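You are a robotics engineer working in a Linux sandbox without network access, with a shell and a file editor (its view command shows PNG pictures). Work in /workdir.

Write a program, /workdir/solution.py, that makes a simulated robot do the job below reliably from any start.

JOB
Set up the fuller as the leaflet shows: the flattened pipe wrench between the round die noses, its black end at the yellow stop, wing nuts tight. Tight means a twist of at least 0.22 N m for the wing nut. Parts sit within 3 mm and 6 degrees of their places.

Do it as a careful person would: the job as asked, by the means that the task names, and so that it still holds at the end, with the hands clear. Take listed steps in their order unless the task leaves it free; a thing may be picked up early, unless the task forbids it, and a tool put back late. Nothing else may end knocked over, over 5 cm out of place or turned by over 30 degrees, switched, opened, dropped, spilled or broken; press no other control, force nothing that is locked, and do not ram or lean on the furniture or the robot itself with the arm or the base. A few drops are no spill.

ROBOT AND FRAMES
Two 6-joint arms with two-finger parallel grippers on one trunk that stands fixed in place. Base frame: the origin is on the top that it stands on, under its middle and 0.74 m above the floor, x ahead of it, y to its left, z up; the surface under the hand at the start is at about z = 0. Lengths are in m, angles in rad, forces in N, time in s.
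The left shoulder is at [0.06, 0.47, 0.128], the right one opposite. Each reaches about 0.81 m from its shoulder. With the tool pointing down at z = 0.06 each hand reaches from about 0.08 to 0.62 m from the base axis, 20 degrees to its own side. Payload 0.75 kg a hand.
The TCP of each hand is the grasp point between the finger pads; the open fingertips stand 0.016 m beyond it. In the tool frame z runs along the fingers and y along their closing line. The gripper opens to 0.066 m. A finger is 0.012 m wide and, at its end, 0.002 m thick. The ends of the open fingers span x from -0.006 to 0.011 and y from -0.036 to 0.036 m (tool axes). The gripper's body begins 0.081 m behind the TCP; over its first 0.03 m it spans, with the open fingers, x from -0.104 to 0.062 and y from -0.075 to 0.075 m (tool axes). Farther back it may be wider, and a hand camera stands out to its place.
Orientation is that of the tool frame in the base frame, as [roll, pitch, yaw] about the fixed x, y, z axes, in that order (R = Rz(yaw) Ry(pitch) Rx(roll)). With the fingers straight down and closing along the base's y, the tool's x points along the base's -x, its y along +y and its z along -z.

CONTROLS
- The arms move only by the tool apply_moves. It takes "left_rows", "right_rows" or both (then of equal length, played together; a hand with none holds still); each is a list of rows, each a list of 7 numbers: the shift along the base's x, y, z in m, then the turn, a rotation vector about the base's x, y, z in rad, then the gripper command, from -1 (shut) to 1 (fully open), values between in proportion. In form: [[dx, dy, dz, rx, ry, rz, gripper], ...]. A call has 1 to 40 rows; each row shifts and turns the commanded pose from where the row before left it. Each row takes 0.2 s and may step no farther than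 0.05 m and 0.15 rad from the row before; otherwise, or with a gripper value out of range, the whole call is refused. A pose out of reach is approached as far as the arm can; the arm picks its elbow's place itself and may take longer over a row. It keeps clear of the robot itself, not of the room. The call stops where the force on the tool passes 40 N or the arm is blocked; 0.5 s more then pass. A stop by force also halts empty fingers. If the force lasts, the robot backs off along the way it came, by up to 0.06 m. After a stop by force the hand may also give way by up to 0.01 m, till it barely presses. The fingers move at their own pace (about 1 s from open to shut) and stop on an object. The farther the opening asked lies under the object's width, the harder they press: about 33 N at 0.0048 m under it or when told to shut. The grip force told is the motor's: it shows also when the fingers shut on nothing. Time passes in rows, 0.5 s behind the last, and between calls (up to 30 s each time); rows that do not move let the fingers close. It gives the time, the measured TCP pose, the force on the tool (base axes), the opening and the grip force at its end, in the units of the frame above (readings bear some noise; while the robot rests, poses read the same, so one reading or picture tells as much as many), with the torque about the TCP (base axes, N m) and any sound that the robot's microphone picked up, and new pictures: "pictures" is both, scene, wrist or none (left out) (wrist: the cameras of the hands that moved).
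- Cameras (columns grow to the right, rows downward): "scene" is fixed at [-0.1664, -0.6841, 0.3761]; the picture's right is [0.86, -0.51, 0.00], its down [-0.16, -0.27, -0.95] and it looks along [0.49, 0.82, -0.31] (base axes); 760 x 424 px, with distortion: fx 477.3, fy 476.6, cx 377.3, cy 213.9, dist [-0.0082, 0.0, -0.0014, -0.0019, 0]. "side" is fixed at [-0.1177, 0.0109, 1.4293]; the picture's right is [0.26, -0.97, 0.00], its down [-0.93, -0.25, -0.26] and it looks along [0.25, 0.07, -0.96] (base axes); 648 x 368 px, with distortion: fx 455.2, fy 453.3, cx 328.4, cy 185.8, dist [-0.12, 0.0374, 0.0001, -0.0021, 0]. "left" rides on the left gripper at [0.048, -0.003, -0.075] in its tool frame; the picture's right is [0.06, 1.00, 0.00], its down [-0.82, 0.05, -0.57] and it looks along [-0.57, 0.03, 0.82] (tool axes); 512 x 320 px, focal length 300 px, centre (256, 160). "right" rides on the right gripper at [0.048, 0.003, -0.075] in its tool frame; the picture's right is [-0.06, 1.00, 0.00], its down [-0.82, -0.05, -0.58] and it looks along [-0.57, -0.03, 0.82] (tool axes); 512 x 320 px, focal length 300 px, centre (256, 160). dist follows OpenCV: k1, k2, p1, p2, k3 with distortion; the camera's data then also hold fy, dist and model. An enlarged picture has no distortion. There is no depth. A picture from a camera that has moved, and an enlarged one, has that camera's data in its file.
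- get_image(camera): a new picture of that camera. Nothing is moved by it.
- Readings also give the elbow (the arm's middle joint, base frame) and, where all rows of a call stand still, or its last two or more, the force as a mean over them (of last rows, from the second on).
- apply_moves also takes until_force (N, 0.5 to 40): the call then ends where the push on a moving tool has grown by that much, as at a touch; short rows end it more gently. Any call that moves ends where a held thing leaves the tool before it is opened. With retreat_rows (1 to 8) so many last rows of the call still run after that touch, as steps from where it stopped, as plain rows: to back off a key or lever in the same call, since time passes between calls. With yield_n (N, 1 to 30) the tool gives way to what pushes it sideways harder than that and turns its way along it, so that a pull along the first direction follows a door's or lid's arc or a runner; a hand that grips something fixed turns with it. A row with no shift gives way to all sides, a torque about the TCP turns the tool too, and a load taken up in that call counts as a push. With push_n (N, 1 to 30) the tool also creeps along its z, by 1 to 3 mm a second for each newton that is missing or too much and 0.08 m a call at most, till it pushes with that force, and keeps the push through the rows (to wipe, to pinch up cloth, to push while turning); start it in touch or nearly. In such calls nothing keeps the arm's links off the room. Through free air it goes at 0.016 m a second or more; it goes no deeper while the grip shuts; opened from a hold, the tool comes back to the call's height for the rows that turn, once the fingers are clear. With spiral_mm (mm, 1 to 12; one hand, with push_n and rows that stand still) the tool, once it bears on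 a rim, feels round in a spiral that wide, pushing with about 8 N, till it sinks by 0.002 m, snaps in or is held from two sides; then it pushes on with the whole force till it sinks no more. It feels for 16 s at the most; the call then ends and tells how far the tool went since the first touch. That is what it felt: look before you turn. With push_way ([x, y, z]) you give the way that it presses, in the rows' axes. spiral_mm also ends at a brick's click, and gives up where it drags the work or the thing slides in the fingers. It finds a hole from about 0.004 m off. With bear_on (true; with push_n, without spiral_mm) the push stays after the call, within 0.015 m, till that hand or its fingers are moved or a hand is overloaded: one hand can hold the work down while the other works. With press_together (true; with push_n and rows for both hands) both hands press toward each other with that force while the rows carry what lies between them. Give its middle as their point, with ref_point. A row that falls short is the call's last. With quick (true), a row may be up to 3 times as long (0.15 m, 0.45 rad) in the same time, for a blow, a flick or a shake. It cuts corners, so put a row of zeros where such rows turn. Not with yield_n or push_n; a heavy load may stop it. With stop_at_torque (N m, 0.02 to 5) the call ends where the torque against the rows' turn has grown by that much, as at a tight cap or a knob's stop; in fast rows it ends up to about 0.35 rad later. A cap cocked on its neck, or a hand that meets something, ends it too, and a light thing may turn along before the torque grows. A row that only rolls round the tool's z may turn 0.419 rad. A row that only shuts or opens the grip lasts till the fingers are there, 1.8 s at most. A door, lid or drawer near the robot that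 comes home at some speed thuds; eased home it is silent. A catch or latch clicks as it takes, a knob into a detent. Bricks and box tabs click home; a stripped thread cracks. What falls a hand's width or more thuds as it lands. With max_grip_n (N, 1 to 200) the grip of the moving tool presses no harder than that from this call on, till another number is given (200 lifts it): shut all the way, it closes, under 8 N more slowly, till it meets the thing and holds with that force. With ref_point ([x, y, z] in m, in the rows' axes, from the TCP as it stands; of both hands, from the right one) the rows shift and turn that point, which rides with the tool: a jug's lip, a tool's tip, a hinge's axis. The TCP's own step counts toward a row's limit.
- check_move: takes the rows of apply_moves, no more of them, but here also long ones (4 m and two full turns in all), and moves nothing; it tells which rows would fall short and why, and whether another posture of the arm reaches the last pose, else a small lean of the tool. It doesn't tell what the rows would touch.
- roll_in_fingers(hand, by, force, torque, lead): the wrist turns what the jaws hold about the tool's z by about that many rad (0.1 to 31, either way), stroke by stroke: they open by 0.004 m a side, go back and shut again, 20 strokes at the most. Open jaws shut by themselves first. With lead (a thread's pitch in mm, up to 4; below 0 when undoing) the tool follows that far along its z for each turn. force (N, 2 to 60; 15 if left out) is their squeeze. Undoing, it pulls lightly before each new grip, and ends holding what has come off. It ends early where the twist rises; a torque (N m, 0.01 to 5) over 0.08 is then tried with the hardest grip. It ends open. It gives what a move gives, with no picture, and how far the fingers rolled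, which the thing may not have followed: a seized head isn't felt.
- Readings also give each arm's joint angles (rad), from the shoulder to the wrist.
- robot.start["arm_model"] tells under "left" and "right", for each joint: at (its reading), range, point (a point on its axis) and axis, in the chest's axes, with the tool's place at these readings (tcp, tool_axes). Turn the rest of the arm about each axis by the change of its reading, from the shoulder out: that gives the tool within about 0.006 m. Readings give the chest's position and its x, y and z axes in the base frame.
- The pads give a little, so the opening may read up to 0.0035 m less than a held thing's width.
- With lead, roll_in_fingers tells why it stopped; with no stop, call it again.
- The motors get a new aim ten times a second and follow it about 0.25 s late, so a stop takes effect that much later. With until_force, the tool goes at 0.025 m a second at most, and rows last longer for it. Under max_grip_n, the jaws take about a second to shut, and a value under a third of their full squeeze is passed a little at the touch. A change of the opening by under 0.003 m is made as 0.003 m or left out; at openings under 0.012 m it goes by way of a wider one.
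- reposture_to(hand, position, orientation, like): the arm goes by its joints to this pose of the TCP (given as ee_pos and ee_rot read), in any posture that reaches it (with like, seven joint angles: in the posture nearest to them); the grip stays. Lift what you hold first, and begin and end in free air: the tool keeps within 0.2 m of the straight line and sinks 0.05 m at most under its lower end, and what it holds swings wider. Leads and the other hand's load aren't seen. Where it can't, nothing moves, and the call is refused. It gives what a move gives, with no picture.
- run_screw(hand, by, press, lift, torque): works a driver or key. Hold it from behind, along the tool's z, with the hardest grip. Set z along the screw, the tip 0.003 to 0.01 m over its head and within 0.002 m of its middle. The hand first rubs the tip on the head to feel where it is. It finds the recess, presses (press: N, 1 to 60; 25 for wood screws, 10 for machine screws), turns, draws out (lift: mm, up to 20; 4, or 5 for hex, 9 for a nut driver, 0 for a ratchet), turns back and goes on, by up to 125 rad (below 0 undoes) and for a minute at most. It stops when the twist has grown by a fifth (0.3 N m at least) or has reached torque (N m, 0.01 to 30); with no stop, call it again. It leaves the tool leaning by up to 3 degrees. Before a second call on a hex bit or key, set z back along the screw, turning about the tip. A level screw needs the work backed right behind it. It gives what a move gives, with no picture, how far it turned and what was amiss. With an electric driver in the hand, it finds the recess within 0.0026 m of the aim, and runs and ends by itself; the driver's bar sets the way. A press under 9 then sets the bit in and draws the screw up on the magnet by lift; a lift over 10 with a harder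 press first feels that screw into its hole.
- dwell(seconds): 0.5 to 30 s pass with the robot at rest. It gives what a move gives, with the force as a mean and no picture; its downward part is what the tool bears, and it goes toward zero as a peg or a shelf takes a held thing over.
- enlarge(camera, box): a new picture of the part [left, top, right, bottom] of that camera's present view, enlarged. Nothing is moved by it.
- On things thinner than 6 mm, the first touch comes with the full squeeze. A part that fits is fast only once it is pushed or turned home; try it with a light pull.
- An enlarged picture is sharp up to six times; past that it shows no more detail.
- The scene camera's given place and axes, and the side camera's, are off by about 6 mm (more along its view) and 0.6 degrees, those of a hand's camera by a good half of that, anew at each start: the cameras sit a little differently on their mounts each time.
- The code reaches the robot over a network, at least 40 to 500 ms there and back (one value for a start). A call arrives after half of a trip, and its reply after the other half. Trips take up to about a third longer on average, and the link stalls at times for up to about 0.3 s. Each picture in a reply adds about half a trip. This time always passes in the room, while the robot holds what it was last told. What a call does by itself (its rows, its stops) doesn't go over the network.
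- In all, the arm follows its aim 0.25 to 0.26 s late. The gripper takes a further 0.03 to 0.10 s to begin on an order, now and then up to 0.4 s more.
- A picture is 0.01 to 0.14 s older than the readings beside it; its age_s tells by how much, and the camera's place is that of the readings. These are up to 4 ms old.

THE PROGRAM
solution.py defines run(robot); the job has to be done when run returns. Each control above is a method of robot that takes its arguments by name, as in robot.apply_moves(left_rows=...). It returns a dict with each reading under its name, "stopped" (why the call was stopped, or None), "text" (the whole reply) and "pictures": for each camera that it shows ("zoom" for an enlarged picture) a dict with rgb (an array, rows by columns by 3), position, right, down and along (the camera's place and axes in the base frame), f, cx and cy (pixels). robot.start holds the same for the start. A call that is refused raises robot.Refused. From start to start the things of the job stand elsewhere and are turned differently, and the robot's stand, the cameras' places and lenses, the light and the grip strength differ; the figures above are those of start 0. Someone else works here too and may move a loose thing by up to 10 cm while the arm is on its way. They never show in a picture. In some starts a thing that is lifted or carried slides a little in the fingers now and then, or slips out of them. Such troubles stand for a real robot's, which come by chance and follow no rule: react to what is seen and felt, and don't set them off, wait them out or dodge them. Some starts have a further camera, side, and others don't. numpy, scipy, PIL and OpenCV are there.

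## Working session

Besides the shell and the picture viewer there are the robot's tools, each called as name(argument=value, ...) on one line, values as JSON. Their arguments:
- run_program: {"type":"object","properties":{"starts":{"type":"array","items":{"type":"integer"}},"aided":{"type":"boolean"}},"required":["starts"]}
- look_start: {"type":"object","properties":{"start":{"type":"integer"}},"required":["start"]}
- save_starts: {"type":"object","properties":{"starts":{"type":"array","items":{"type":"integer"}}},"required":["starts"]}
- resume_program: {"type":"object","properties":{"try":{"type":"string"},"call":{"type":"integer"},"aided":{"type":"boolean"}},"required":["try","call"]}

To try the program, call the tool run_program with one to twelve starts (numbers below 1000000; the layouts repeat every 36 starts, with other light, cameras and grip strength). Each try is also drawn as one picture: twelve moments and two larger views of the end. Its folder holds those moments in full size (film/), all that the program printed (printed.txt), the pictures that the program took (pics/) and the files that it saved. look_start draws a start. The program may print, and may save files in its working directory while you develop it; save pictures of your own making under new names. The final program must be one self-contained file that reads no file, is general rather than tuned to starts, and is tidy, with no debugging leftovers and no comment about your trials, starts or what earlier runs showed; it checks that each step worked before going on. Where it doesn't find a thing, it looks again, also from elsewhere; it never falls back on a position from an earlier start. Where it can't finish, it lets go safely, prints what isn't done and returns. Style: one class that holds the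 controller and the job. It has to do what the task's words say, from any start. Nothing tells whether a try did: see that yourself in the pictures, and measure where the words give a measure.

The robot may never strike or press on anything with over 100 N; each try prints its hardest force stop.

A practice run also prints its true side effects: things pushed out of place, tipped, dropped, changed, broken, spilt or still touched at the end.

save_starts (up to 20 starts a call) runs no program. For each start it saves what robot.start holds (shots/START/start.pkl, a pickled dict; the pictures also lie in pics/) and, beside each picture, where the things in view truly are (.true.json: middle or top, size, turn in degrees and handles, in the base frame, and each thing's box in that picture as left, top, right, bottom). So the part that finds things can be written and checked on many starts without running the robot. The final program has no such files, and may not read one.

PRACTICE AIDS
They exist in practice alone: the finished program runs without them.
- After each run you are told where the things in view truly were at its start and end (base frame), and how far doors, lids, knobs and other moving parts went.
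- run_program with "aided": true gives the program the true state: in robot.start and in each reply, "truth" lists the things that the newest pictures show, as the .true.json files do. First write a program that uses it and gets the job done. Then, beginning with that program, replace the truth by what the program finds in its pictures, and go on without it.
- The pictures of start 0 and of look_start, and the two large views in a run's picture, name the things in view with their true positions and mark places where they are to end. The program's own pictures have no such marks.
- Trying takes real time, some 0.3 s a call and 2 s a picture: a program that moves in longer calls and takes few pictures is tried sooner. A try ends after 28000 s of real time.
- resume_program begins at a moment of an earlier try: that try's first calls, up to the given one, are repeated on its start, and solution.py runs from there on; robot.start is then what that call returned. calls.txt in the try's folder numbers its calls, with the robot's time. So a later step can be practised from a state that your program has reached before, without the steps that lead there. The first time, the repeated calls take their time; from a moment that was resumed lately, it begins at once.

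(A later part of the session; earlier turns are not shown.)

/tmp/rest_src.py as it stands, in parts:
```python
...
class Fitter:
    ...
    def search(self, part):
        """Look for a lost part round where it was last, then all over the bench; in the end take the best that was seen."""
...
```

```bash
cd /workdir; cat src/j_handle.py
```

```text
    # ------------------------------------------------------------ taking and placing

    def pick(self, part, leg, rise):
        hand, grasp, grip = leg.hand, leg.grasp, leg.start.grip
        part.frame = planned = leg.start.frame
        self.travel(hand, self.nearest_joints(hand, backed(planned @ grip, 0.07), 0.6))
        for distance, reach, least in ((0.03, 40, FAINT), (0, 24, 0.22), (0, 15, 0.17)):
            if not self.sight(part, self.look(hand), reach, least * (0.6 if part.examined else 1)):
                raise self.lost(part, "it is not where it was")
            if length(gap(planned, part.frame) * (1, 1, 0, 0, 0, 0.08)) > 0.025:
                raise Setback("it has moved")
            if distance == 0 and hand.opening != leg.start.opening:
                self.set_opening(hand, leg.start.opening)
            self.trim(hand, backed(part.frame @ grip, distance), 3 * MM if distance else 1.5 * MM)
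        miss = gap(np.eye(4), inverse(raised(part.frame @ grip, -leg.start.lift)) @ self.tool(hand) @ pose(PAD)) - np.r_[PAD, 0, 0, 0]
        self.set_opening(hand, 0)
        self.trace("grip", part.name, miss * 1e3, self.width(hand) * 1e3, grasp.width * 1e3)  # dev
        if abs(self.width(hand) - grasp.width + 1.5 * MM) > 4 * MM:
            self.set_opening(hand, leg.start.opening)
            raise self.lost(part, "the fingers did not close on it")
        hand.grasp = inverse(grasp.frame @ nudged(pose(PAD), miss * (1, 0, 1, 0, 1, 0)) @ pose(-PAD))
        hand.held, hand.pinch, hand.roll_play = part, self.width(hand), 0.7 * part.play + abs(leg.start.lean) / 2
        part.home, part.frame, part.examined = part.frame, None, []
        self.line(hand, raised(self.tool(hand), rise), 0.007)

    def lost(self, part, why):
        part.last, part.frame = part.frame, None
        return Setback(why)

    def load(self, hand):
        """The pose of the part that a hand holds."""
        frame = self.tool(hand) @ hand.grasp
        if self.width(hand) < min(hand.pinch - 5 * MM, 0.012):
            hand.held.last, hand.held = frame, None
            raise Setback("it slipped out of the fingers")
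        return frame

    def measure(self, hand):
        """See how the part sits in the fingers, and how the hand stands to the base. Tells whether the part showed plainly."""
        view, model = self.look(hand), hand.held.model
        expected, tool, others = self.load(hand), self.tool(hand), self.others()
        freedoms = np.c_[np.r_[tool[:3, :3], np.zeros((3, 3))], twists(tool[:3, :3].T, carry(tool, PAD), expected[:3, 3])]
        firm, loose = (np.linalg.inv(freedoms @ np.diag(np.r_[shift, 0.4 * MM, shift, hand.roll_play * DEG, angle, 0.7 * DEG] ** 2) @ freedoms.T)
                       for shift, angle in ((0.7 * MM, 0.7 * DEG), (4 * MM, 10 * DEG)))
        pivoted = [tool @ pose(PAD) @ spun(Y * angle * DEG) @ pose(-PAD) @ hand.grasp for angle in (6, -6, 13, -13, 22, -22)]
        found = refit(view, model, expected, firm, loose, others, pivoted)
        self.snap(view, "held %s %s" % (hand.held.name, found.note), model, found.frame, others, found.support, gap(inverse(tool) @ expected, inverse(tool) @ found.frame))  # dev
        if found.support > 0.25:
            hand.grasp = inverse(tool) @ found.frame
        self.reanchor(view, [(model, self.load(hand))])
        return found.support > FAINT

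    def reanchor(self, view, extra=()):
        others = self.others(self.base) + list(extra)
        before = self.tool(view.hand)  # dev
        anchored = self.anchor(view, others)
        self.snap(view, "base %s" % anchored, self.base.model, self.base.frame, others, getattr(view, "support", 0), gap(before, self.tool(view.hand)))  # dev
        return anchored

    def steer(self, hand, frame, tolerance):
        """Bring the held part to a pose."""
        self.trim(hand, frame @ inverse(hand.grasp), tolerance, hand.grasp[:3, 3])

    def lower(self, hand, place, entry):
        """Let the held part down into a place, feeling round where it bears on a rim. Tells whether it got to the bottom."""
        stuck = 0
        while stuck < 3:
            miss = gap(place, self.load(hand))
            inside = miss[2] < entry - 3 * MM
            step = np.r_[miss[:2] * inside, max(miss[2] - (0.014 if inside else 0.009), -0.005 if entry else -0.003)]
            self.line(hand, nudged(place, step) @ inverse(hand.grasp), 0.004, touching=True)
            height = gap(place, self.load(hand))[2]
            self.trace("lower", gap(place, self.load(hand)) * 1e3, np.array(self.now[hand.name + "_ft_force"]))  # dev
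            if height < (2 * MM if self.bears(hand) else 3 * MM):
                return True
            if height > miss[2] - 2 * MM or self.bears(hand) and height > step[2] + 4 * MM:
                if height < 7 * MM and entry > 0.01 or not entry:
                    return False
                stuck += 1
                self.send(hand, rows_through(hand.arm, [hand.joints] * 6, 0), push_n=6, spiral_mm=5, push_way=[0, 0, -1])
                hand.slack = np.zeros(6)
                self.trace("spiral", gap(place, self.load(hand)) * 1e3)  # dev
                if gap(place, self.load(hand))[2] > height - 2 * MM:
                    return False
        return False

    def let_go(self, hand, opening):
        part = hand.held
        part.frame, hand.held = self.load(hand), None
        self.set_opening(hand, opening)
        self.line(hand, backed(self.tool(hand), 0.045))
        self.set_opening(hand, OPEN)

    def set_down(self, hand, hold):
        """Stand the held part on the table."""
        part = hand.held
        self.travel(hand, self.nearest_joints(hand, raised(hold.frame, 0.02) @ inverse(hand.grasp), 0.603))
        self.measure(hand)
        self.steer(hand, raised(hold.frame, 0.005), 3 * MM)
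        self.lower(hand, hold.frame, 0)
        self.let_go(hand, hold.opening)
        part.frame, part.floor, part.play = raised(part.frame, -lowest(part.model, part.frame)), 0.0, 1

    def hover(self, hand, seat, step, tolerance):
        """Look, and bring the held part to where this step (in the base's axes) takes it from its seat."""
        self.measure(hand)
        self.trace("hover", gap(self.base.frame @ seat, self.load(hand)) * 1e3)  # dev
        if clearance(self.base.frame @ seat @ inverse(hand.grasp), hand.pinch, self.obstacles()) < -2 * MM:
            raise Setback("it has shifted in the fingers")
        self.steer(hand, self.base.frame @ nudged(seat, step), tolerance)

    def feed(self, hand, seat):
        """Put the held part down into its pocket or over its studs."""
        entry = hand.held.kind.entry
        for attempt in range(4):
            for height in (0.01, 0.004):
                self.hover(hand, seat, Z * (entry + height), 1.2 * MM)
            if self.lower(hand, self.base.frame @ seat, entry):
                return
            self.trace("RETRY")  # dev
            self.line(hand, raised(self.tool(hand), entry + 0.016 - gap(self.base.frame @ seat, self.load(hand))[2]), 0.006)
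        raise Setback("it does not go in")

    def lay(self, hand, seat):
        """Lay the wrench into the rest: short of the stop and nose first, then up against the stop and down.
        The push slants, since an arm gives most the way that its waist swings it."""
        radius = (self.tool(hand)[:3, 3] - hand.arm.points[1]) @ self.base.frame[:3, :3]
        way = X - Y * np.clip(0.6 * radius[0] / radius[1], -0.35, 0.35)
        for short, height, dip, tolerance in ((4, 23, 0, 2), (3.3, 11.5, 2.5, 1.2), (1.3, 4.5, 1, 0.8)):
            if height * MM < gap(self.base.frame @ seat, self.load(hand))[2] + 8 * MM:
                self.hover(hand, seat, np.r_[(height * Z - short * way) * MM, 0, dip * DEG, 0], tolerance * MM)
        pushed = [self.base.frame @ nudged(seat, (3.5 * way + height * Z) * MM) @ inverse(hand.grasp) for height in (4, 4, -2.5)]
        self.sweep(hand, pushed, 0.003, touching=True)

    def insert(self, hand, hold, goal):
        """Put the held part in its place on the base, and see that it sits there."""
        part, seat = hand.held, inverse(self.base.frame) @ hold.frame
        if apart(part.kind, hold.frame, self.load(hand)) > 0.015:
            self.travel(hand, self.nearest_joints(hand, raised(hold.frame, part.kind.entry + 0.02) @ inverse(hand.grasp), 0.603))
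        (self.lay if part.name == "wrench" else self.feed)(hand, seat)
        self.trace("seated", gap(self.base.frame @ seat, self.load(hand)) * 1e3)  # dev
        self.let_go(hand, hold.opening)
        part.goal, part.seat, part.frame, part.leeway = goal, seat, self.base.frame @ seat, 1 if part.name == "wrench" else 3
        self.inspect(part, [self.look(hand)])

    def inspect(self, part, views=()):
        """See that a part sits at its seat, if need be from other sides. Where it does not, it counts as loose again."""
        found, points = None, 0.3 * part.model.corners + 0.35 * (part.model.corners.min(axis=0) + part.model.corners.max(axis=0))
        for view in itertools.chain(views, self.views_of(carry(part.frame, part.model.middle), 0.2, 2)):
            self.reanchor(view)
            others = self.others(part)
            play = ([2 * MM] * 2, 0.5 * MM, [0.5 * DEG] * 2, 2 * DEG) if part.name == "wrench" else ([0.4 * MM] * 2, 2 * MM, [1 * DEG] * 3)
            found = refit(view, part.model, part.frame, spread_of(*play), spread_of([3 * MM] * 3, [5 * DEG] * 3), others, [raised(part.frame, 5 * MM)])
            spin = gap(part.frame, found.frame) * (0, 0, 0, 0, 0, len(part.kind.goals) > 1)
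            offset = np.linalg.norm(carry(found.frame, points) - carry(nudged(part.frame, spin), points), axis=1).max()
            self.snap(view, "SITS %s %s off %.1f" % (part.name, found.note, offset * 1e3), part.model, found.frame, others, found.support, gap(part.frame, found.frame))  # dev
            if found.support > FAINT and offset < 2.3 * MM:
                part.seat = nudged(part.seat, spin)
                part.frame = self.base.frame @ part.seat
                return
        self.unseat(part, found.frame if found and found.support > FAINT else None)
        raise Setback("it does not sit in its place")

    def unseat(self, part, frame):
        """Count a part as loose again: at this pose, or lost."""
        part.last, part.frame, part.goal, part.seat, part.leeway, part.tight = part.frame, frame, None, None, 1, False
        part.floor = lowest(part.model, part.last if frame is None else frame)

    # ------------------------------------------------------------ the wing nuts

    def watch_nut(self, hand, nut):
        """See how high a nut is on its stud and where its wings point."""
        view = self.look(hand)
        self.reanchor(view)
        prior, others = spread_of([0.3 * MM] * 2, 2 * MM, [0.5 * DEG] * 2, 30 * DEG), self.others(nut)
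        found = max((fit(view, nut.model, nut.frame @ spun(Z * angle * DEG), nut.frame, prior, (8, 5, 3, 2, 2), others)
                     for angle in (0, 15, 30, 45, 60, -15, -30)), key=lambda one: one.support)
        self.snap(view, "nut %.1f" % (found.frame[2, 3] * 1e3), nut.model, found.frame, others, found.support, gap(nut.frame, found.frame))  # dev
        if found.support > 0.18:
            nut.seat = pose((*nut.goal[:2, 3], found.frame[2, 3]), heading(inverse(self.base.frame) @ found.frame)[:3, :3])
            nut.frame = self.base.frame @ nut.seat
        elif nut.seat[2, 3] > nut.goal[2, 3] - PITCH:
            self.unseat(nut, None)
            raise Setback("the nut does not show on its stud")

    def swing(self, hand, nut, angle, sink=0.0, **options):
        """Turn the hand about a nut's stud, clockwise from above, and go down by sink. Tells whether it got all the way."""
        start = heading(pose(nut.frame[:3, 3], self.tool(hand)[:3, :3] @ NUT_GRIP[:3, :3].T))
        shares = np.linspace(0, 1, int(abs(angle) / 0.3) + 2)[1:]
        frames = [raised(start, -sink * min(4 * share, 1)) @ spun(-Z * angle * share) @ NUT_GRIP for share in shares]
        return self.sweep(hand, frames, 0.04, **options)

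    def first_grip(self, hand, nut):
        """The one of the two grips on a nut's hub that leaves the wrist the most room to turn it."""
        grips = [nut.frame @ alike @ NUT_GRIP for alike in nut.kind.alike]
        return min(grips, key=lambda grip: abs(self.wound(hand, self.joints_for(hand, grip)) + 1.3))

    def wound(self, hand, joints=None):
        """How far the wrist is rolled, clockwise from above."""
        return -hand.side * (hand.joints if joints is None else joints)[5]

    def twist(self, hand):
        return self.now[hand.name + "_moment"][2]

    def tighten(self, nut):
        """Run a nut down its stud by half turns, and tighten it."""
        hand = min(self.hands, key=lambda one: self.strain(one, self.first_grip(one, nut)))
        self.make_room(hand)
        self.travel(hand, self.nearest_joints(hand, backed(self.first_grip(hand, nut), 0.035)))
        frictions, heights = [], []
        while len(heights) < 5 or len(heights) < 20 and heights[-1] < heights[-5] - PITCH / 2:
            self.watch_nut(hand, nut)
            heights.append(nut.seat[2, 3] - NUT_SEAT)
            grip = self.first_grip(hand, nut)
            if abs(self.joints_for(hand, grip)[5] - hand.joints[5]) > 1:
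                self.glide(hand, [np.r_[hand.joints[:5], self.joints_for(hand, grip)[5]]], 0.04)
            self.trim(hand, grip, 2 * MM)
            self.set_opening(hand, 0)
            before = self.wound(hand)
            free = self.swing(hand, nut, min(2.95 - before, np.pi), 6 * MM if heights[-1] > 7.5 * MM else PITCH / 2,
                              touching=True, stop_at_torque=TIGHTENING, quick=bool(2.2 * MM < heights[-1] < 7.5 * MM))
            if free:
                frictions.append(self.twist(hand))
            else:
                nut.tight = self.snug(hand, np.median(frictions or [0.3]))
            turned = self.wound(hand) - before
            self.trace("stroke", len(heights), turned, free, self.twist(hand), self.width(hand) * 1e3, gap(grip, self.tool(hand))[:3] * 1e3)  # dev
            nut.seat = raised(nut.seat, -PITCH * turned / (2 * np.pi)) @ spun(-Z * turned)
            nut.frame = self.base.frame @ nut.seat
            self.set_opening(hand, OPEN)
            if not free:
                break
            self.swing(hand, nut, self.wound(hand, self.joints_for(hand, self.first_grip(hand, nut))) - self.wound(hand), -5 * MM, quick=True)
        self.line(hand, backed(self.tool(hand), 0.035))
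        self.watch_nut(hand, nut)
        nut.tight = nut.tight and nut.seat[2, 3] < NUT_SEAT + 2 * MM
        if not nut.tight:
            raise Setback("the nut is not tight")

    def snug(self, hand, friction):
        """Turn on in small steps until the wrist bears the full twist, then ease off. Tells whether it did."""
        for step in range(12):
            self.trace("snug", self.twist(hand), friction, hand.joints[5])  # dev
            if self.twist(hand) > friction + TIGHTENING or self.wound(hand) > hand.arm.limits[5, 1]:
                break
            self.send(hand, [[0, 0, 0, *(0.04 * self.reading(hand)[:3, 2]).tolist(), -1]])
        tight = self.twist(hand) > friction + TIGHTENING
        self.send(hand, [[0, 0, 0, *(-0.12 * self.reading(hand)[:3, 2]).tolist(), -1]])
        return tight

    # ------------------------------------------------------------ the job

    def shift(self, parts, goals, direct):
        """Take one of the parts one leg nearer to one of the goals."""
        starts = [(part, self.pickings(part, self.obstacles(part))) for part in parts]
        options = [(leg, part) for part, holds in starts for goal in goals for leg in self.plan(part, holds, goal, direct)]
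        options += [(leg, part) for part, holds in starts if part.kind.towed and all(hold.cost > 6 for _, _, hold in holds) for leg in self.tows(part)]
        options.sort(key=lambda option: option[0].cost)
        leg, part = next((option for option in options[:40] if self.possible(option[0])), (None, None))
        if leg is None:
            raise self.lost(parts[0], "no hand can take it")
        self.trace("LEG", part.name, leg.hand.name, leg.cost, leg.goal is not None, leg.grasp.width * 1e3, np.degrees(np.arccos(-(leg.end.frame @ leg.grasp.frame)[2, 2].clip(-1, 1))), "start", leg.start.cost, "lean", leg.start.lean, "TOW" * leg.towed)  # dev
        self.mishaps[leg.hand.name, leg.grasp.width, part.kind.paint] += 1
        only_askew = part.name == "wrench" and leg.goal is not None and length(gap(leg.end.frame, part.frame) * (1, 1, 3, 0.1, 0.1, 0.1)) < 0.012
        self.pick(part, leg, 1 * MM if leg.towed else 3 * MM if only_askew else 0.028 + part.kind.entry * (part.floor > 0.01))
        if leg.towed:
            self.line(leg.hand, leg.end.frame @ inverse(leg.hand.grasp), 0.007, touching=True)
            self.let_go(leg.hand, leg.end.opening)
        elif not self.measure(leg.hand) and part.play > 1:
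            raise Setback("it sits askew in the fingers")
        elif leg.goal is None:
            self.set_down(leg.hand, leg.end)
        else:
            self.insert(leg.hand, leg.end, leg.goal)
        self.mishaps.clear()

    def in_the_way(self, kind, goal):
        """The loose parts of other kinds that stand at or under the place where a part is to go."""
        place = cKDTree(carry(self.base.frame @ goal, kind.model.skin)[:, :2])
        return [part for part in self.parts if part.kind is not kind and part.goal is None and part.frame is not None
                and place.query(carry(part.frame, part.model.skin)[:, :2])[0].min() < 0.014]

    def recover(self):
        """After a setback, put down whatever is held, to be looked at afresh, and bring the open hands up."""
        for hand in self.hands:
            for way in (self.put_aside, self.put_straight_down):
                part = hand.held
                with suppress(Setback):
                    if part:
                        self.load(hand)
                        way(hand)
                        part.last, part.frame = part.frame, None
            if hand.opening < 0.01:
                self.set_opening(hand, self.width(hand) + 0.02)
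            if self.tool(hand)[2, 3] < 0.14:
                self.line(hand, backed(self.tool(hand), 0.045))
            if hand.opening < OPEN:
                self.set_opening(hand, OPEN)

    def put_aside(self, hand):
        """Stand the held part on the nearest free spot that the hand can reach as it holds it."""
        kind, obstacles = hand.held.kind, self.obstacles()
        grasp = Record(frame=inverse(hand.grasp), width=hand.pinch)
        for lying in kind.stances:
            spots = itertools.islice(self.free_spots(kind, lying, [(hand, 0.48)], obstacles), 30)
            hold = min((self.hold(hand, kind, grasp, spot, 0.025, obstacles) for spot in spots), key=lambda one: one.cost)
            if hold.cost < np.inf:
                return self.set_down(hand, hold)
        raise Setback("there is no room for it")

    def put_straight_down(self, hand):
        frame = self.load(hand)
        self.lower(hand, raised(frame, -lowest(hand.held.model, frame)), 0)
        self.let_go(hand, hand.pinch + 0.016)

    def advance(self, name):
        """Do the next thing that the parts of one kind need. Tells whether they are done."""
        kind, parts = self.kinds[name], [part for part in self.parts if part.name == name]
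        goals = [goal for goal in kind.goals if not any(part.goal is goal for part in parts)]
        slack = [part for part in parts if name == "wing nut" and part.goal is not None and not part.tight]
        loose = [part for part in parts if part.goal is None]
        found = [part for part in loose if part.frame is not None]
        blockers = [part for goal in goals for part in self.in_the_way(kind, goal)]
        self.checkpoint(name)  # dev
        if slack:
            self.tighten(slack[0])
        elif len(found) < len(loose):
            self.search(next(part for part in loose if part.frame is None))
        elif blockers:
            self.shift(blockers[:1], blockers[0].kind.goals[:1], False)
        elif loose:
            self.shift(found, goals, True)
        return not slack and not loose

    def install(self, name):
        """Bring the parts of one kind to their places. Gives what went wrong last if that does not work out."""
        trouble = "it takes too many moves"
        for attempt in range(8 + 6 * len(self.kinds[name].goals)):
            try:
                if self.advance(name):
                    return None
            except Setback as setback:
                trouble = str(setback)
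                self.trace("SETBACK", setback)  # dev
                self.recover()
        return trouble

    def check_wrench(self):
        """Nothing holds the wrench in its place, so see that it still lies there, and push it back if not."""
        with suppress(Setback):
            self.inspect(next(part for part in self.parts if part.name == "wrench"))
        return self.install("wrench")

    def work(self):
        self.survey(self.parts)
        names = list(self.kinds)
        for index, name in enumerate(names):
            trouble = self.install(name) if self.base.frame is not None else "the base is nowhere to be seen"
            if not trouble and name in ("sleeve", "wing nut", "long die"):
                trouble = self.check_wrench()
            if trouble:
                print(f"Not done: {', '.join(names[index:])} ({name}: {trouble}).")
                break
        for hand in self.hands:
            with suppress(Setback):
                self.park(hand)
```

```bash
cd /workdir; cat src/g_find.py src/f_core.py src/z_run.py
```

```text
    # ------------------------------------------------------------ finding things

    def known(self, *but):
        return [thing for thing in self.things if thing.frame is not None and not any(thing is one for one in but)]

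    def others(self, *but):
        """Model and pose of everything that is known to stand about."""
        return [(thing.model, thing.frame) for thing in self.known(*but)]

    def accept(self, part, find):
        part.frame, part.floor, part.play = find.frame, find.floor, find.play

    def sight(self, part, view, reach, least):
        """Fit a part anew near where it is believed to be. Tells whether it is there."""
        others = self.others(part)
        starts = [part.frame] + [frame for _, frame in slide(view, part.model, part.frame, reach, others, 2)]
        fits = [rate(view, part.model, start, others, part.floor, part.play, (reach / 3, reach / 4, 5, 3, 2, 2)) for start in starts]
        found = max(fits, key=lambda one: one.score)
        self.snap(view, "sight %s p%.2f" % (part.name, found.painted), part.model, found.frame, others, found.score, gap(part.frame, found.frame))  # dev
        if found.score > least:
            part.frame = found.frame
        return found.score > least

    def find_base(self, views):
        """Find the base in the views and calibrate both arms on it."""
        kind = kind_of(self.base.model, BLUE)
        finds = [(find, view) for view in views for find in spot([view], kind, [], kind.stances)[:1]]
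        for find, first in sorted(finds, key=lambda one: -one[0].score)[:3]:
            self.base.frame = heading(raised(find.frame, -find.frame[2, 3]))
            self.errors[:] = 0
            for reach in (45, 15):
                self.doubt, anchored = np.diag(ALL_ERRORS ** 2), set()
                for view in sorted(views, key=lambda view: view is not first):
                    self.forget(view.hand, 9)
                    view.frame = self.tool(view.hand, view.joints) @ view.hand.mount
                    if coverage(view, self.base.model, self.base.frame)[1] > 0.25 and self.anchor(view, (), reach, CONVINCING if reach > 15 else FAINT):
                        anchored.add(view.hand.name)
            for view in views:
                self.forget(view.hand, 9)
                view.frame = self.tool(view.hand, view.joints) @ view.hand.mount
            if len(anchored) == 2:
                self.walls.frame = self.base.frame
                return True
        self.base.frame = None
        return False

    def find_rack(self, views):
        """Find the rack in the views, and with it the dies that stand in it."""
        full = kind_of(rack_shape([(self.kinds[name].model, slot) for name, slot in RACK_SLOTS.items()]), WOOD)
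        for find in spot(views, full, self.others(), full.stances)[:1]:
            self.trace("rack", find.score)  # dev
            if find.score > FAINT:
                self.rack.frame = find.frame
                for part in self.parts:
                    if part.name in RACK_SLOTS:
                        part.frame, part.floor = find.frame @ RACK_SLOTS[part.name], RACK_SLOTS[part.name][2, 3]

    def find_parts(self, views):
        """Look in the views for whatever is not known to be anywhere, standing upright."""
        if self.leaflet.frame is None:
            self.leaflet.frame = find_leaflet(views)
        if self.rack.frame is None:
            self.find_rack(views)
        for name in ("guide", "wrench", "stock rest", "wing nut", "sleeve"):
            kind, missing = self.kinds[name], [part for part in self.parts if part.name == name and part.frame is None]
            finds = spot(views, kind, self.others(), kind.stances[:1], len(missing)) if missing else []
            self.trace_finds(name, finds)  # dev
            for part, find in zip(missing, finds):
                if find.score > FAINT:
                    self.accept(part, find)

    def outlook(self, hand, place, roll):
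        """The posture that has the tool over a place, with the camera looking down and out at this roll of the wrist."""
        joints = self.joints_for(hand, pose(place, DOWN))
        joints[5] = roll
        return self.nearest_joints(hand, self.tool(hand, joints) @ spun(Y * 8 * DEG))

    def look_round(self, hand, place):
        """Views all round from over a place. The first of them also calibrate the hand's camera."""
        shots = []
        self.make_room(hand)
        for roll in np.arange(-150, 151, 60) * DEG * (1 if hand.joints[5] < 0 else -1):
            if shots:
                self.glide(hand, [self.outlook(hand, place, roll)], 0.04)
            else:
                self.travel(hand, self.outlook(hand, place, roll))
            shots.append((self.picture(hand), hand.joints))
        if hand.table is None:
            pictures = [picture for picture, _ in shots]
            hand.mount, hand.table = fit_mount(pictures, hand.mount, OPEN), table_colour(pictures)
        return [self.view(hand, picture, joints, OPEN) for picture, joints in shots]

    def survey(self, wanted):
        """Look over the bench with both hands, from one place after another, until the wanted parts are found."""
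        for x, y, z in OUTLOOKS:
            views = []
            for hand in self.hands:
                with suppress(Setback):
                    views += self.look_round(hand, (x, y * hand.side, z))
            if self.base.frame is not None or self.find_base(views):
                self.find_parts(views)
                for part in wanted:
                    if part.frame is None and (self.rack.frame is not None or part.name not in RACK_SLOTS):
                        self.follow(part, spot(views, part.kind, self.others(), part.kind.stances))
                if all(part.frame is not None for part in wanted):
                    return

    def vantages(self, place, distance):
        """Hands and postures that have a place in view from a distance: the easiest first, and each from another side."""
        obstacles, options, eyes = self.obstacles(), [], []
        for hand, yaw, tilt in itertools.product(self.hands, np.arange(0, 360, 30), (0, 20, -20, 40)):
            axes = turn(Z * yaw * DEG) @ DOWN @ turn(Y * tilt * DEG)
            frame = pose(place - axes @ carry(hand.mount, distance * (Z - 0.15 * Y)), axes)
            options.append((self.strain(hand, frame) + ((tilt - 10) / 20) ** 2, hand, frame))
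        for cost, hand, frame in sorted(options, key=lambda option: option[0]):
            eye = (frame @ hand.mount)[:3, 3]
            if cost < np.inf and all(length(eye - other) > distance / 3 for other in eyes) and clearance(frame, OPEN, obstacles) > 0.03:
                eyes.append(eye)
                yield hand, self.joints_for(hand, frame)

    def views_of(self, place, distance, count):
        """Views of a place from so many sides, each taken when it is asked for."""
        for hand, joints in itertools.islice(self.vantages(place, distance), count + 3):
            with suppress(Setback):
                if count:
                    self.make_room(hand)
                    self.travel(hand, joints)
                    count -= 1
                    yield self.look(hand)

    def examine(self, part, place):
        """Look round a place on the table from three sides. Gives the finds of a part's kind there, best first.
        A find counts for more where it lies flat on the table, the same way up as the part was, and near where it was."""
        kind, views, others = part.kind, list(self.views_of(place * (1, 1, 0), 0.27, 3)), self.others()
        finds = spot(views, kind, others, kind.stances)
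        finds += scrutinise(views, kind, others, kind.stances) + scrutinise(views, kind, others, kind.tumbles)
        if views and part.home is not None:
            finds += [settle(views, kind.model, part.home @ spun(8 * DEG * axis), others) for axis in (0 * X, X, -X, Y, -Y)]
        finds = [find for find in finds if sunk(kind.model, find.frame, others) < 0.1]
        for find in finds:
            upright, away = (1, np.inf) if part.last is None else (part.last[2, 2], length(gap(part.last, find.frame)[:2]))
            find.score += 0.03 * (find.play == 1) + 0.06 * upright * find.frame[2, 2] + 0.05 * np.exp(-(away / 0.08) ** 2)
        self.trace_finds("examine", distinct(kind, finds), views, kind, others)  # dev
        return distinct(kind, finds)

    def follow(self, part, leads):
        """Examine the likeliest leads, and those that turn up on the way, until the part is plain to see."""
        for _ in range(3):
            leads = [lead for lead in distinct(part.kind, leads) if lead.score > DOUBTFUL - 0.05
                     and all(apart(part.kind, lead.frame, seen.frame) > 0.04 for seen in part.examined)]
            if leads and part.frame is None:
                finds = self.examine(part, carry(leads[0].frame, part.model.middle))
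                central = [find for find in finds if length(gap(leads[0].frame, find.frame)[:2]) < 0.08]
                part.examined += central + [Record(score=0.0, frame=leads[0].frame)]
                leads += finds
                if finds and finds[0].score > CONVINCING + 0.06:
                    self.accept(part, finds[0])

    def search(self, part):
        """Look for a lost part round where it was last, then all over the bench; in the end take the best that was seen."""
        part.examined = []
        if part.last is not None:
            self.follow(part, [Record(score=1.0, frame=part.last)])
        if part.frame is None:
            self.survey([part])
        for find in distinct(part.kind, part.examined)[:1]:
            if part.frame is None and find.score > FAINT:
                self.accept(part, find)
        if part.frame is None:
            raise Setback("it is nowhere to be seen")


# The spread of an arm's unknown errors: lasting joint offsets, passing ones, the tool's mounting, the arm's stand.
ARM_ERRORS = np.r_[np.array([0.7, 0.3, 0.3, 2.2, 1.6, 3.0, 0.05, 0.05, 0.07, 0.12, 0.2, 0.15]) * DEG,
                   [1 * MM] * 3, [0.15 * DEG] * 3, [1.5 * MM] * 3, [0.25 * DEG] * 3]
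ALL_ERRORS = np.r_[ARM_ERRORS, ARM_ERRORS, 0.03, 0.03, 8 * DEG]
STICTION = np.array([5, 8, 6, 2, 1, 5]) * 1e-3
RELAY_COST, TOW_COST, DETOUR_COST = 4, 12, 20
SLANTS = [(0, 1), (12, 0), (12, 1), (22, 0), (22, 1), (32, 1)]
BEARING, TRAVEL_PACE = 7.5, 0.035
# The twist (N m) that the wing nuts get beyond the wrist's own friction.
TIGHTENING = 0.5
# The places over which the left hand, and mirrored the right one, looks all round.
OUTLOOKS = [(0.272, 0.258, 0.28), (0.34, 0.12, 0.25), (0.2, 0.2, 0.2), (0.34, 0.42, 0.22)]


class Setback(Exception):
    """A step did not work out and has to be tried anew."""


class Fitter:
    """The controller of both arms and the job of setting up the fuller."""

    def __init__(self, robot):
        self.robot, self.now = robot, robot.start
        self.hands = [self.new_hand("left", 1, 0), self.new_hand("right", -1, 24)]
        self.errors, self.doubt = np.zeros(len(ALL_ERRORS)), np.diag(ALL_ERRORS ** 2)
        self.kinds = all_kinds()
        self.base = Record(model=base_shape(), frame=None, leeway=3)
        self.rack = Record(model=rack_shape(), frame=None, leeway=2)
        self.leaflet = Record(model=leaflet_shape(), frame=None, leeway=0.5)
        self.parts = [Record(name=name, kind=kind, model=kind.model, frame=None, leeway=1, floor=0.0, play=1, last=None,
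                             home=None, examined=[], goal=None, seat=None, tight=False) for name, kind in self.kinds.items() for _ in kind.goals]
        self.mishaps = Counter()
        self.trunk = Record(model=robot_shape(), frame=np.eye(4), leeway=0.4)
        self.walls = Record(model=Record(skin=wall_points()), frame=None, leeway=0.8)
        self.things = [self.trunk, self.base, self.rack, self.leaflet] + self.parts

    # ------------------------------------------------------------ where the hands truly are

    def new_hand(self, name, side, first):
        hand = Record(name=name, side=side, arm=arm_of(self.now["arm_model"][name], self.now["chest position"]),
                      slots=np.arange(first, first + 24), slack=np.zeros(6), opening=OPEN, held=None, grasp=None, table=None)
        hand.mount = inverse(self.reading(hand)) @ camera_of(self.now["pictures"][name])
        hand.joints = backward(hand.arm, self.reading(hand))
        return hand

    def reading(self, hand):
        return pose(self.now[hand.name + "_ee_pos"], Rotation.from_euler("xyz", self.now[hand.name + "_ee_rot"]).as_matrix())

    def corrections(self, hand):
        """The joint offsets, the stand's displacement and the tool's, as learnt from the pictures of the base."""
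        lasting, passing, tool, stand = self.errors[hand.slots].reshape(4, 6)
        shoulder = pose(hand.arm.points[1])
        return lasting + passing, nudged(shoulder, stand) @ inverse(shoulder), nudged(np.eye(4), tool)

    def tool(self, hand, joints=None):
        """The true pose of the tool at these joint readings, or at the present ones."""
        offsets, stand, tool = self.corrections(hand)
        return stand @ forward(hand.arm, (hand.joints if joints is None else joints) + offsets)[0] @ tool

    def joints_for(self, hand, frame):
        offsets, stand, tool = self.corrections(hand)
        return backward(hand.arm, inverse(stand) @ frame @ inverse(tool)) - offsets

    def forget(self, hand, amount):
        """Let the passing offsets fade, as they do when the arm moves or its load changes."""
        keep = np.ones(len(self.errors))
        keep[hand.slots[6:12]] = np.exp(-amount)
        self.errors *= keep
        self.doubt = self.doubt * np.outer(keep, keep) + np.diag((1 - keep ** 2) * ALL_ERRORS ** 2)

    def sway(self, view, point):
        """How each error would seem to move a thing at this point in the view."""
        hand = view.hand
        tool, axes, points = forward(hand.arm, view.joints + self.corrections(hand)[0])
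        joints, turned = twists(axes, points, point), tool[:3, :3]
        result = np.zeros((6, len(self.errors)))
        result[:, hand.slots] = -np.c_[joints, joints, np.r_[turned, 0 * turned], twists(turned.T, tool[:3, 3], point),
                                       np.eye(6, 3), twists(np.eye(3), hand.arm.points[1], point)]
        return result

    def anchor(self, view, others=(), reach=30, least=0.24):
        """Fit the base in a view, up to reach px from where it is expected, and learn the arm's errors from it."""
        base = self.base
        if outline(view, base.model, base.frame, others).weights.sum() < 15:
            return False
        sway = self.sway(view, base.frame[:3, 3])
        sway[[0, 1, 5], [-3, -2, -1]] = 1
        expected = sway @ self.doubt @ sway.T + np.diag(np.r_[[0.1 * MM] * 3, [0.03 * DEG] * 3] ** 2)
        prior = np.linalg.inv(expected)
        found = fit(view, base.model, base.frame, base.frame, prior, (5, 3, 2, 2), others)
        starts = [base.frame] + [frame for _, frame in slide(view, base.model, base.frame, reach, others, reach // 15)]
        for start in starts:
            other = fit(view, base.model, start, base.frame, prior, (14, 10, 7, 5, 3, 2, 2), others)
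            found = other if other.support > found.support + 0.02 else found
        view.support = found.support  # dev
        if found.support < least:
            return False
        gain = self.doubt @ sway.T @ prior
        change = gain @ gap(base.frame, found.frame)
        self.errors += change
        self.doubt -= gain @ (expected - np.linalg.inv(prior + found.seen)) @ gain.T
        base.frame = nudged(base.frame, [change[-3], change[-2], 0, 0, 0, change[-1]])
        for part in self.parts:
            if part.seat is not None:
                part.frame = base.frame @ part.seat
        view.frame = self.tool(view.hand, view.joints) @ view.hand.mount
        return True

    def view(self, hand, picture, joints, width):
        view = make_view(picture, self.tool(hand, joints) @ hand.mount, hand.mount, width, hand.table)
        view.hand, view.joints = hand, joints
        return view


def run(robot):
    Fitter(robot).work()
```

```bash
cd /workdir; grep -h " grip " runs/03[0-5]_*/trace.txt | head -3; python3 - <<'E'
import glob,re,numpy as np
rows=[]
for f in sorted(glob.glob('/workdir/runs/0[23]*_start*/trace.txt')):
    for l in open(f):
        if ' grip ' in l:
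            m=re.search(r'grip (.*?) \[(.*?)\] (\S+) (\S+)',l)
            if m:
                v=np.array(m.group(2).replace(',',' ').split(),float); rows.append((np.hypot(v[0],v[2]),f.split('/')[3],m.group(1),v[:3],m.group(3),m.group(4)))
print(len(rows)); print(np.percentile([r[0] for r in rows],[50,90,97,99]))
for r in sorted(rows,key=lambda r:-r[0])[:25]: print(r)
E
```

```text
40 91s grip short die [ 1.1  0.5  0.8  0.6  4.7 -1.4] 43.40 44.00
77 157s grip stock rest [-0.7 -0.1 -0.1 -2.2 -3.   2.7] 41.70 42.00
110 219s grip wrench [ 0.6 -0.9  1.2 -2.5 -5.1  4. ] 23.80 24.00
526
[0.90553851 1.70586214 2.24244007 4.51313738]
(np.float64(13.518135966175219), '035_start147', 'sleeve', array([  0.7,   0.3, -13.5]), '0.00', '22.00')
(np.float64(10.837435120913067), '030_start74', 'wing nut', array([ -0.9,   1.1, -10.8]), '3.40', '20.40')
(np.float64(6.363961030678928), '035_start111', 'sleeve', array([ 0.9,  0.8, -6.3]), '0.00', '22.00')
(np.float64(6.103277807866851), '025_start83', 'wing nut', array([ 3.5,  4.6, -5. ]), '19.80', '20.40')
(np.float64(4.98196748283246), '027_start42', 'short die', array([-4.9, -5.5,  0.9]), '43.70', '44.00')
(np.float64(4.804164859785725), '035_start75', 'sleeve', array([ 0.2, -0.1, -4.8]), '19.90', '22.00')
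(np.float64(3.640054944640259), '025_start104', 'stock rest', array([-2.9, -0.9, -2.2]), '41.80', '42.00')
(np.float64(3.014962686336267), '027_start42', 'wrench', array([ 0.3, -1.1, -3. ]), '23.90', '24.00')
(np.float64(2.6076809620810595), '025_start80', 'wrench', array([ 0.2,  0.4, -2.6]), '3.20', '24.00')
(np.float64(2.5019992006393608), '030_start74', 'wrench', array([ 0.1,  0.6, -2.5]), '23.90', '24.00')
(np.float64(2.4186773244895647), '030_start114', 'wing nut', array([0.3, 0.4, 2.4]), '19.80', '20.40')
(np.float64(2.3769728648009423), '027_start46', 'wing nut', array([0.6, 0.1, 2.3]), '19.80', '20.40')
(np.float64(2.33452350598575), '021_start29', 'stock rest', array([ 0.4, -0.3,  2.3]), '41.60', '42.00')
(np.float64(2.33452350598575), '027_start46', 'guide', array([0.4, 0.1, 2.3]), '55.70', '55.60')
(np.float64(2.33452350598575), '030_start63', 'sleeve', array([0.4, 0.1, 2.3]), '20.90', '22.00')
(np.float64(2.3086792761230392), '030_start121', 'guide', array([-0.7, -0.5,  2.2]), '55.80', '55.60')
(np.float64(2.220360331117452), '024_start38', 'guide', array([0.3, 0.4, 2.2]), '55.70', '55.60')
(np.float64(2.220360331117452), '030_start85', 'sleeve', array([0.3, 0.7, 2.2]), '20.90', '22.00')
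(np.float64(2.1470910553583886), '024_start56', 'long die', array([-1. ,  0.4,  1.9]), '43.60', '44.00')
(np.float64(2.137755832643195), '024_start40', 'guide', array([-0.4, -0.4,  2.1]), '55.80', '55.60')
(np.float64(2.1095023109728985), '024_start61', 'wing nut', array([ 0.2, -0.9,  2.1]), '19.80', '20.40')
(np.float64(2.1095023109728985), '034_start80', 'stock rest', array([ 0.2, -0. ,  2.1]), '41.60', '42.00')
(np.float64(2.1023796041628637), '025_start75', 'sleeve', array([-0.1, -0. ,  2.1]), '21.10', '22.00')
(np.float64(2.0591260281974), '035_start116', 'sleeve', array([ 1. , -0.5,  1.8]), '21.30', '22.00')
(np.float64(2.039607805437114), '024_start48', 'guide', array([-0.4, -1.1,  2. ]), '55.90', '55.60')
```

```bash
cd /workdir; cat src/d_arm.py src/e_parts.py
```

```text
# ---------------------------------------------------------------- an arm's geometry

JOINTS = [0, 1, 3, 4, 5, 6]
OPEN = 0.066
# Beyond these angles the controller holds that the arm would meet the robot's body, or the arm is too straight to steer.
WAIST_LIMIT, ELBOW_LIMITS = 1.338, (0.3, 2.82)
DOWN = np.diag([-1.0, 1.0, -1.0])


def angle_about(axis, start, end):
    return np.arctan2(axis @ skew(start) @ end, start @ end - (axis @ start) * (axis @ end))


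def forward(arm, joints):
    """The tool's pose, and for each joint its axis and a point on it."""
    moved, axes, points = np.eye(4), [], []
    for axis, point, angle in zip(arm.axes, arm.points, joints):
        axes.append(moved[:3, :3] @ axis)
        points.append(carry(moved, point))
        rotation = turn(axis * angle)
        moved = moved @ pose(point - rotation @ point, rotation)
    return moved @ arm.tool, np.array(axes), np.array(points)


def arm_of(model, chest):
    """The arm with all its joints at zero."""
    u, _, v = np.linalg.svd(np.transpose(model["tool_axes"]))
    arm = Record(axes=unit(np.array(model["axis"])[JOINTS]), points=np.array(model["point"])[JOINTS] + chest,
                 tool=pose(np.add(model["tcp"], chest), u @ v))
    tool, axes, points = forward(arm, -np.array(model["at"])[JOINTS])
    limits = np.array(model["range"])[JOINTS] + (0.1, -0.1)
    limits[0], limits[2] = (-WAIST_LIMIT, WAIST_LIMIT), ELBOW_LIMITS
    return Record(axes=axes, points=points, tool=tool, limits=limits, wrist=carry(inverse(tool), points[4]))


def backward(arm, tool):
    """The joint angles, elbow up, that bring the tool to a pose; out of reach the elbow comes out straight."""
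    axes, (_, shoulder, elbow, _, wrist, _) = arm.axes, arm.points
    reach = carry(tool, arm.wrist) - shoulder
    waist = angle_about(axes[0], wrist - shoulder, reach)
    upper, lower = elbow - shoulder, wrist - elbow
    cosine = (reach @ reach - upper @ upper - lower @ lower) / (2 * length(upper) * length(lower))
    bend = np.arccos(np.clip(cosine, -1, 1)) - angle_about(axes[2], upper, lower)
    lift = angle_about(axes[1], upper + turn(axes[2] * bend) @ lower, turn(-axes[0] * waist) @ reach)
    rest = turn(-axes[2] * bend) @ turn(-axes[1] * lift) @ turn(-axes[0] * waist) @ tool[:3, :3] @ arm.tool[:3, :3].T
    pointing = rest @ axes[5]
    twist = angle_about(axes[3], skew(axes[4]) @ axes[5], pointing)
    pitch = angle_about(axes[4], axes[5], turn(-axes[3] * twist) @ pointing)
    roll = angle_about(axes[5], axes[4], turn(-axes[4] * pitch) @ turn(-axes[3] * twist) @ rest @ axes[4])
    return np.array([waist, lift, bend, twist, pitch, roll])


def twists(axes, points, at):
    """The step of a frame at a point for a turn about each of the axes."""
    return np.r_[np.cross(axes, at - points).T, axes.T]


def sag(joints):
    """How far the joints' aims lie from where gravity lets them come to rest."""
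    radius = 0.306 * np.sin(joints[1] + 0.197) + 0.3 * np.sin(joints[1] + joints[2])
    return np.array([0, -0.045 * radius, -0.007, 0, -0.003, 0])


def drawn_in(arm, frame, reach):
    """The frame, shifted level toward the shoulder until the wrist is within this distance of it."""
    offset = carry(frame, arm.wrist) - arm.points[1]
    excess = length(offset[:2]) - np.sqrt(max(reach ** 2 - offset[2] ** 2, 0.04))
    return nudged(frame, -unit(offset[:2]) * max(excess, 0))


def in_steps(arm, corners, shift, angle):
    """Joint angles along straight lines through the corners, no farther apart than this shift and angle of the tool."""
    result = [corners[0]]
    for start, end in zip(corners, corners[1:]):
        frames = [forward(arm, joints)[0] for joints in np.linspace(start, end, 5)]
        steps = np.array([gap(*pair) for pair in zip(frames, frames[1:])])
        count = 4 * max(np.linalg.norm(steps[:, :3], axis=1).max() / shift, np.linalg.norm(steps[:, 3:], axis=1).max() / angle)
        result += list(np.linspace(start, end, int(count) + 2)[1:])
    return result


def rows_through(arm, stations, opening):
    frames = [forward(arm, joints)[0] for joints in stations]
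    return [[*gap(*pair).tolist(), float(np.clip(2 * opening / OPEN - 1, -1, 1))] for pair in zip(frames, frames[1:])]


def clearance(frame, opening, obstacles, load=None, shut=None):
    """How clear of the table and the obstacles the hand is at a pose, with a load (model, pose in the tool frame),
    or with its fingers anywhere between shut and this opening."""
    local = carry(inverse(frame), obstacles[:, :3])
    near = (abs(local) < (0.17, 0.14, 0.3)).all(axis=1) & (local[:, 2] < (0.17 if load else 0.05))
    local, leeway = local[near], obstacles[near, 3]
    nearest_half = np.clip(abs(local[:, 1]) - 5.3 * MM + 0.27 * local[:, 2], (shut or opening) / 2, opening / 2)
    mirrored = np.c_[local[:, 0], abs(local[:, 1]) - nearest_half, local[:, 2]]
    gaps = np.minimum(distance_to(HAND, local), distance_to(FINGER_SOLIDS, mirrored))
    corners = [piece.points for piece in HAND] + [finger_points(FINGER[0], side, opening) for side in BOTH]
    if load:
        gaps = np.minimum(gaps, distance_to(load[0].solids, carry(inverse(load[1]), local)))
        corners.append(carry(load[1], load[0].corners))
    return min((gaps * leeway).min(initial=1), 3 * carry(frame, np.vstack(corners))[:, 2].min())


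# ---------------------------------------------------------------- the parts: how they may lie, are held, and are to end

def stance(model, down):
    """The model on the table, with one of its directions pointing down."""
    frame = pose(axes=Rotation.align_vectors([-Z], [unit(np.array(down, float))])[0].as_matrix())
    return raised(frame, -lowest(model, frame))


def grasps_of(model, pinches, flips):
    """The poses of the tool, in a part's frame, at which it can pinch the part without touching it elsewhere."""
    grasps, skin = [], np.insert(model.skin + Z, 3, 1, axis=1)
    for (point, line, width, cost, fitting), flip, tilt in itertools.product(pinches, flips, np.arange(-170, 181, 10) * DEG):
        along = turn(line * tilt) @ -Z
        axes = np.c_[np.cross(flip * line, along), flip * line, along]
        frame = pose(np.array(point) * MM + Z * 3 * MM * abs(np.sin(tilt)) - axes @ PAD, axes)
        if clearance(raised(frame, 1), (width + 8) * MM, skin) > 2 * MM:
            grasps.append(Record(frame=frame, width=width * MM, cost=cost, fitting=fitting))
    return grasps


def kind_of(model, paint, downs=(-Z,), turns=1, pinches=(), goals=(), entry=0, heavy=False):
    """Downs: the sides that it can lie on. Turns: how many turns about z leave it alike. Pinches: the pads' middle, their closing
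    line, the width between them, and a cost for carrying and one for fitting it so. Goals: its poses on the base. Entry: how far it
    has to be lowered into them."""
    painted = model.faces[model.faces[:, 6] == paint]
    tumbles = [turn(Z * azimuth) @ turn(Y * slope) @ -Z for slope in np.arange(0, 181, 30) * DEG
               for azimuth in np.arange(0, 2 * np.pi / turns - 1e-6, 31 * DEG / (np.sin(slope) + 1e-6))]
    return Record(model=model, paint=paint, key=painted[:, :3].mean(axis=0), area=len(painted) * (1.5 * model.spacing) ** 2 / 4,
                  stances=[stance(model, down) for down in downs], tumbles=[stance(model, down) for down in tumbles],
                  turns=turns, entry=entry * MM, heavy=heavy, towed=None,
                  alike=[spun(Z * 2 * np.pi * index / turns) for index in range(turns)],
                  grasps=grasps_of(model, pinches, BOTH[:1 + turns % 2]),
                  goals=[pose(np.array(goal[:3]) * MM, turn(Z * sum(goal[3:]) * DEG)) for goal in goals])


def all_kinds():
    """The kinds of parts, in the leaflet's order."""
    nut_pinches = [((0, 0, 7), turn(Z * yaw * DEG) @ Y, 20.4, abs(yaw) / 30, 0) for yaw in (0, 18, -18, 36, -36)] + [((0, 0, 14), X, 44, 1, 2)]
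    wrench_pinches = [((21.5, 0, 7), Y, 24, 0.5, 0), ((33, 0, 7), Y, 24, 0, 0), ((50.5, 0, 7), Y, 24, 3, 1)]
    kinds = {
        "short die": kind_of(die_shape(34, True), BLACK, (-Z, X, Y), 2, [((0, 0, 21), Y, 44, 0, 0), ((0, 0, 21), X, 14, 0.5, 6)], [(0, 0, 12)], 12.2),
        "stock rest": kind_of(rest_shape(), GREEN, (-Z, (1, 0, 0.16), (0, 1, -0.19), Z), 2, [((0, 0, 31), Y, 42, 0, 0), ((0, 0, 27), X, 14, 0, 6)],
                              [(FRONT_POCKET_X, 0, 12)], 12.2),
        "wrench": kind_of(wrench_shape(), RED, (-Z, Z, -Y), 1, wrench_pinches, [(-62.5, 0, 46, 180)], 14.7, True),
        "sleeve": kind_of(sleeve_shape(), STEEL, (-Z, X), 24, [((0, 0, 40), Y, 22, 0, 0), ((0, 0, 33), Y, 22, 1, 1)],
                          [(0, side * STUD_Y, 12) for side in BOTH], 80.3),
        "guide": kind_of(guide_shape(), BLUE, (-Z, Z, X), 2, [((0, 0, 19), Y, 55.6, 0, 0), ((0, 0, 19), X, 25.6, 0, 2.5)], [(0, 0, 66)], 26.3, True),
        "wing nut": kind_of(nut_shape(), BRASS, (-Z, (0, 12.3, 8), (0.3, 1, 0), (-0.3, 1, 0), Z), 2, nut_pinches, [(0, side * STUD_Y, 87) for side in BOTH], 5.8),
        "long die": kind_of(die_shape(64, False), BLACK, (X, Y, Z), 2, [((0, 0, 53), Y, 44, 0, 0), ((0, 0, 53), X, 14, 0.5, 4)], [(0, 0, 53)], 39)}
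    kinds["sleeve"].alike += [pose(Z * 54 * MM, turn(Y * np.pi)) @ alike for alike in kinds["sleeve"].alike]
    kinds["wrench"].towed = kind_of(kinds["wrench"].model, RED, pinches=[((81, 26, 8), X, 30, 0, 0), ((33, 0, 7), Y, 24, 0, 0), ((104, 0, 8), Y, 26, 1, 0)])
    return kinds


RACK_SLOTS = {"short die": pose(np.array([-35, 40, 4]) * MM), "long die": pose(np.array([35, -40, 4]) * MM)}
# The tool's pose on a wing nut that it turns; the nut's height when it is down on the guide; its thread's pitch.
NUT_GRIP = pose(np.array([2.5, 0, 19]) * MM, DOWN)
NUT_SEAT, PITCH = 78 * MM, 1.5 * MM
```

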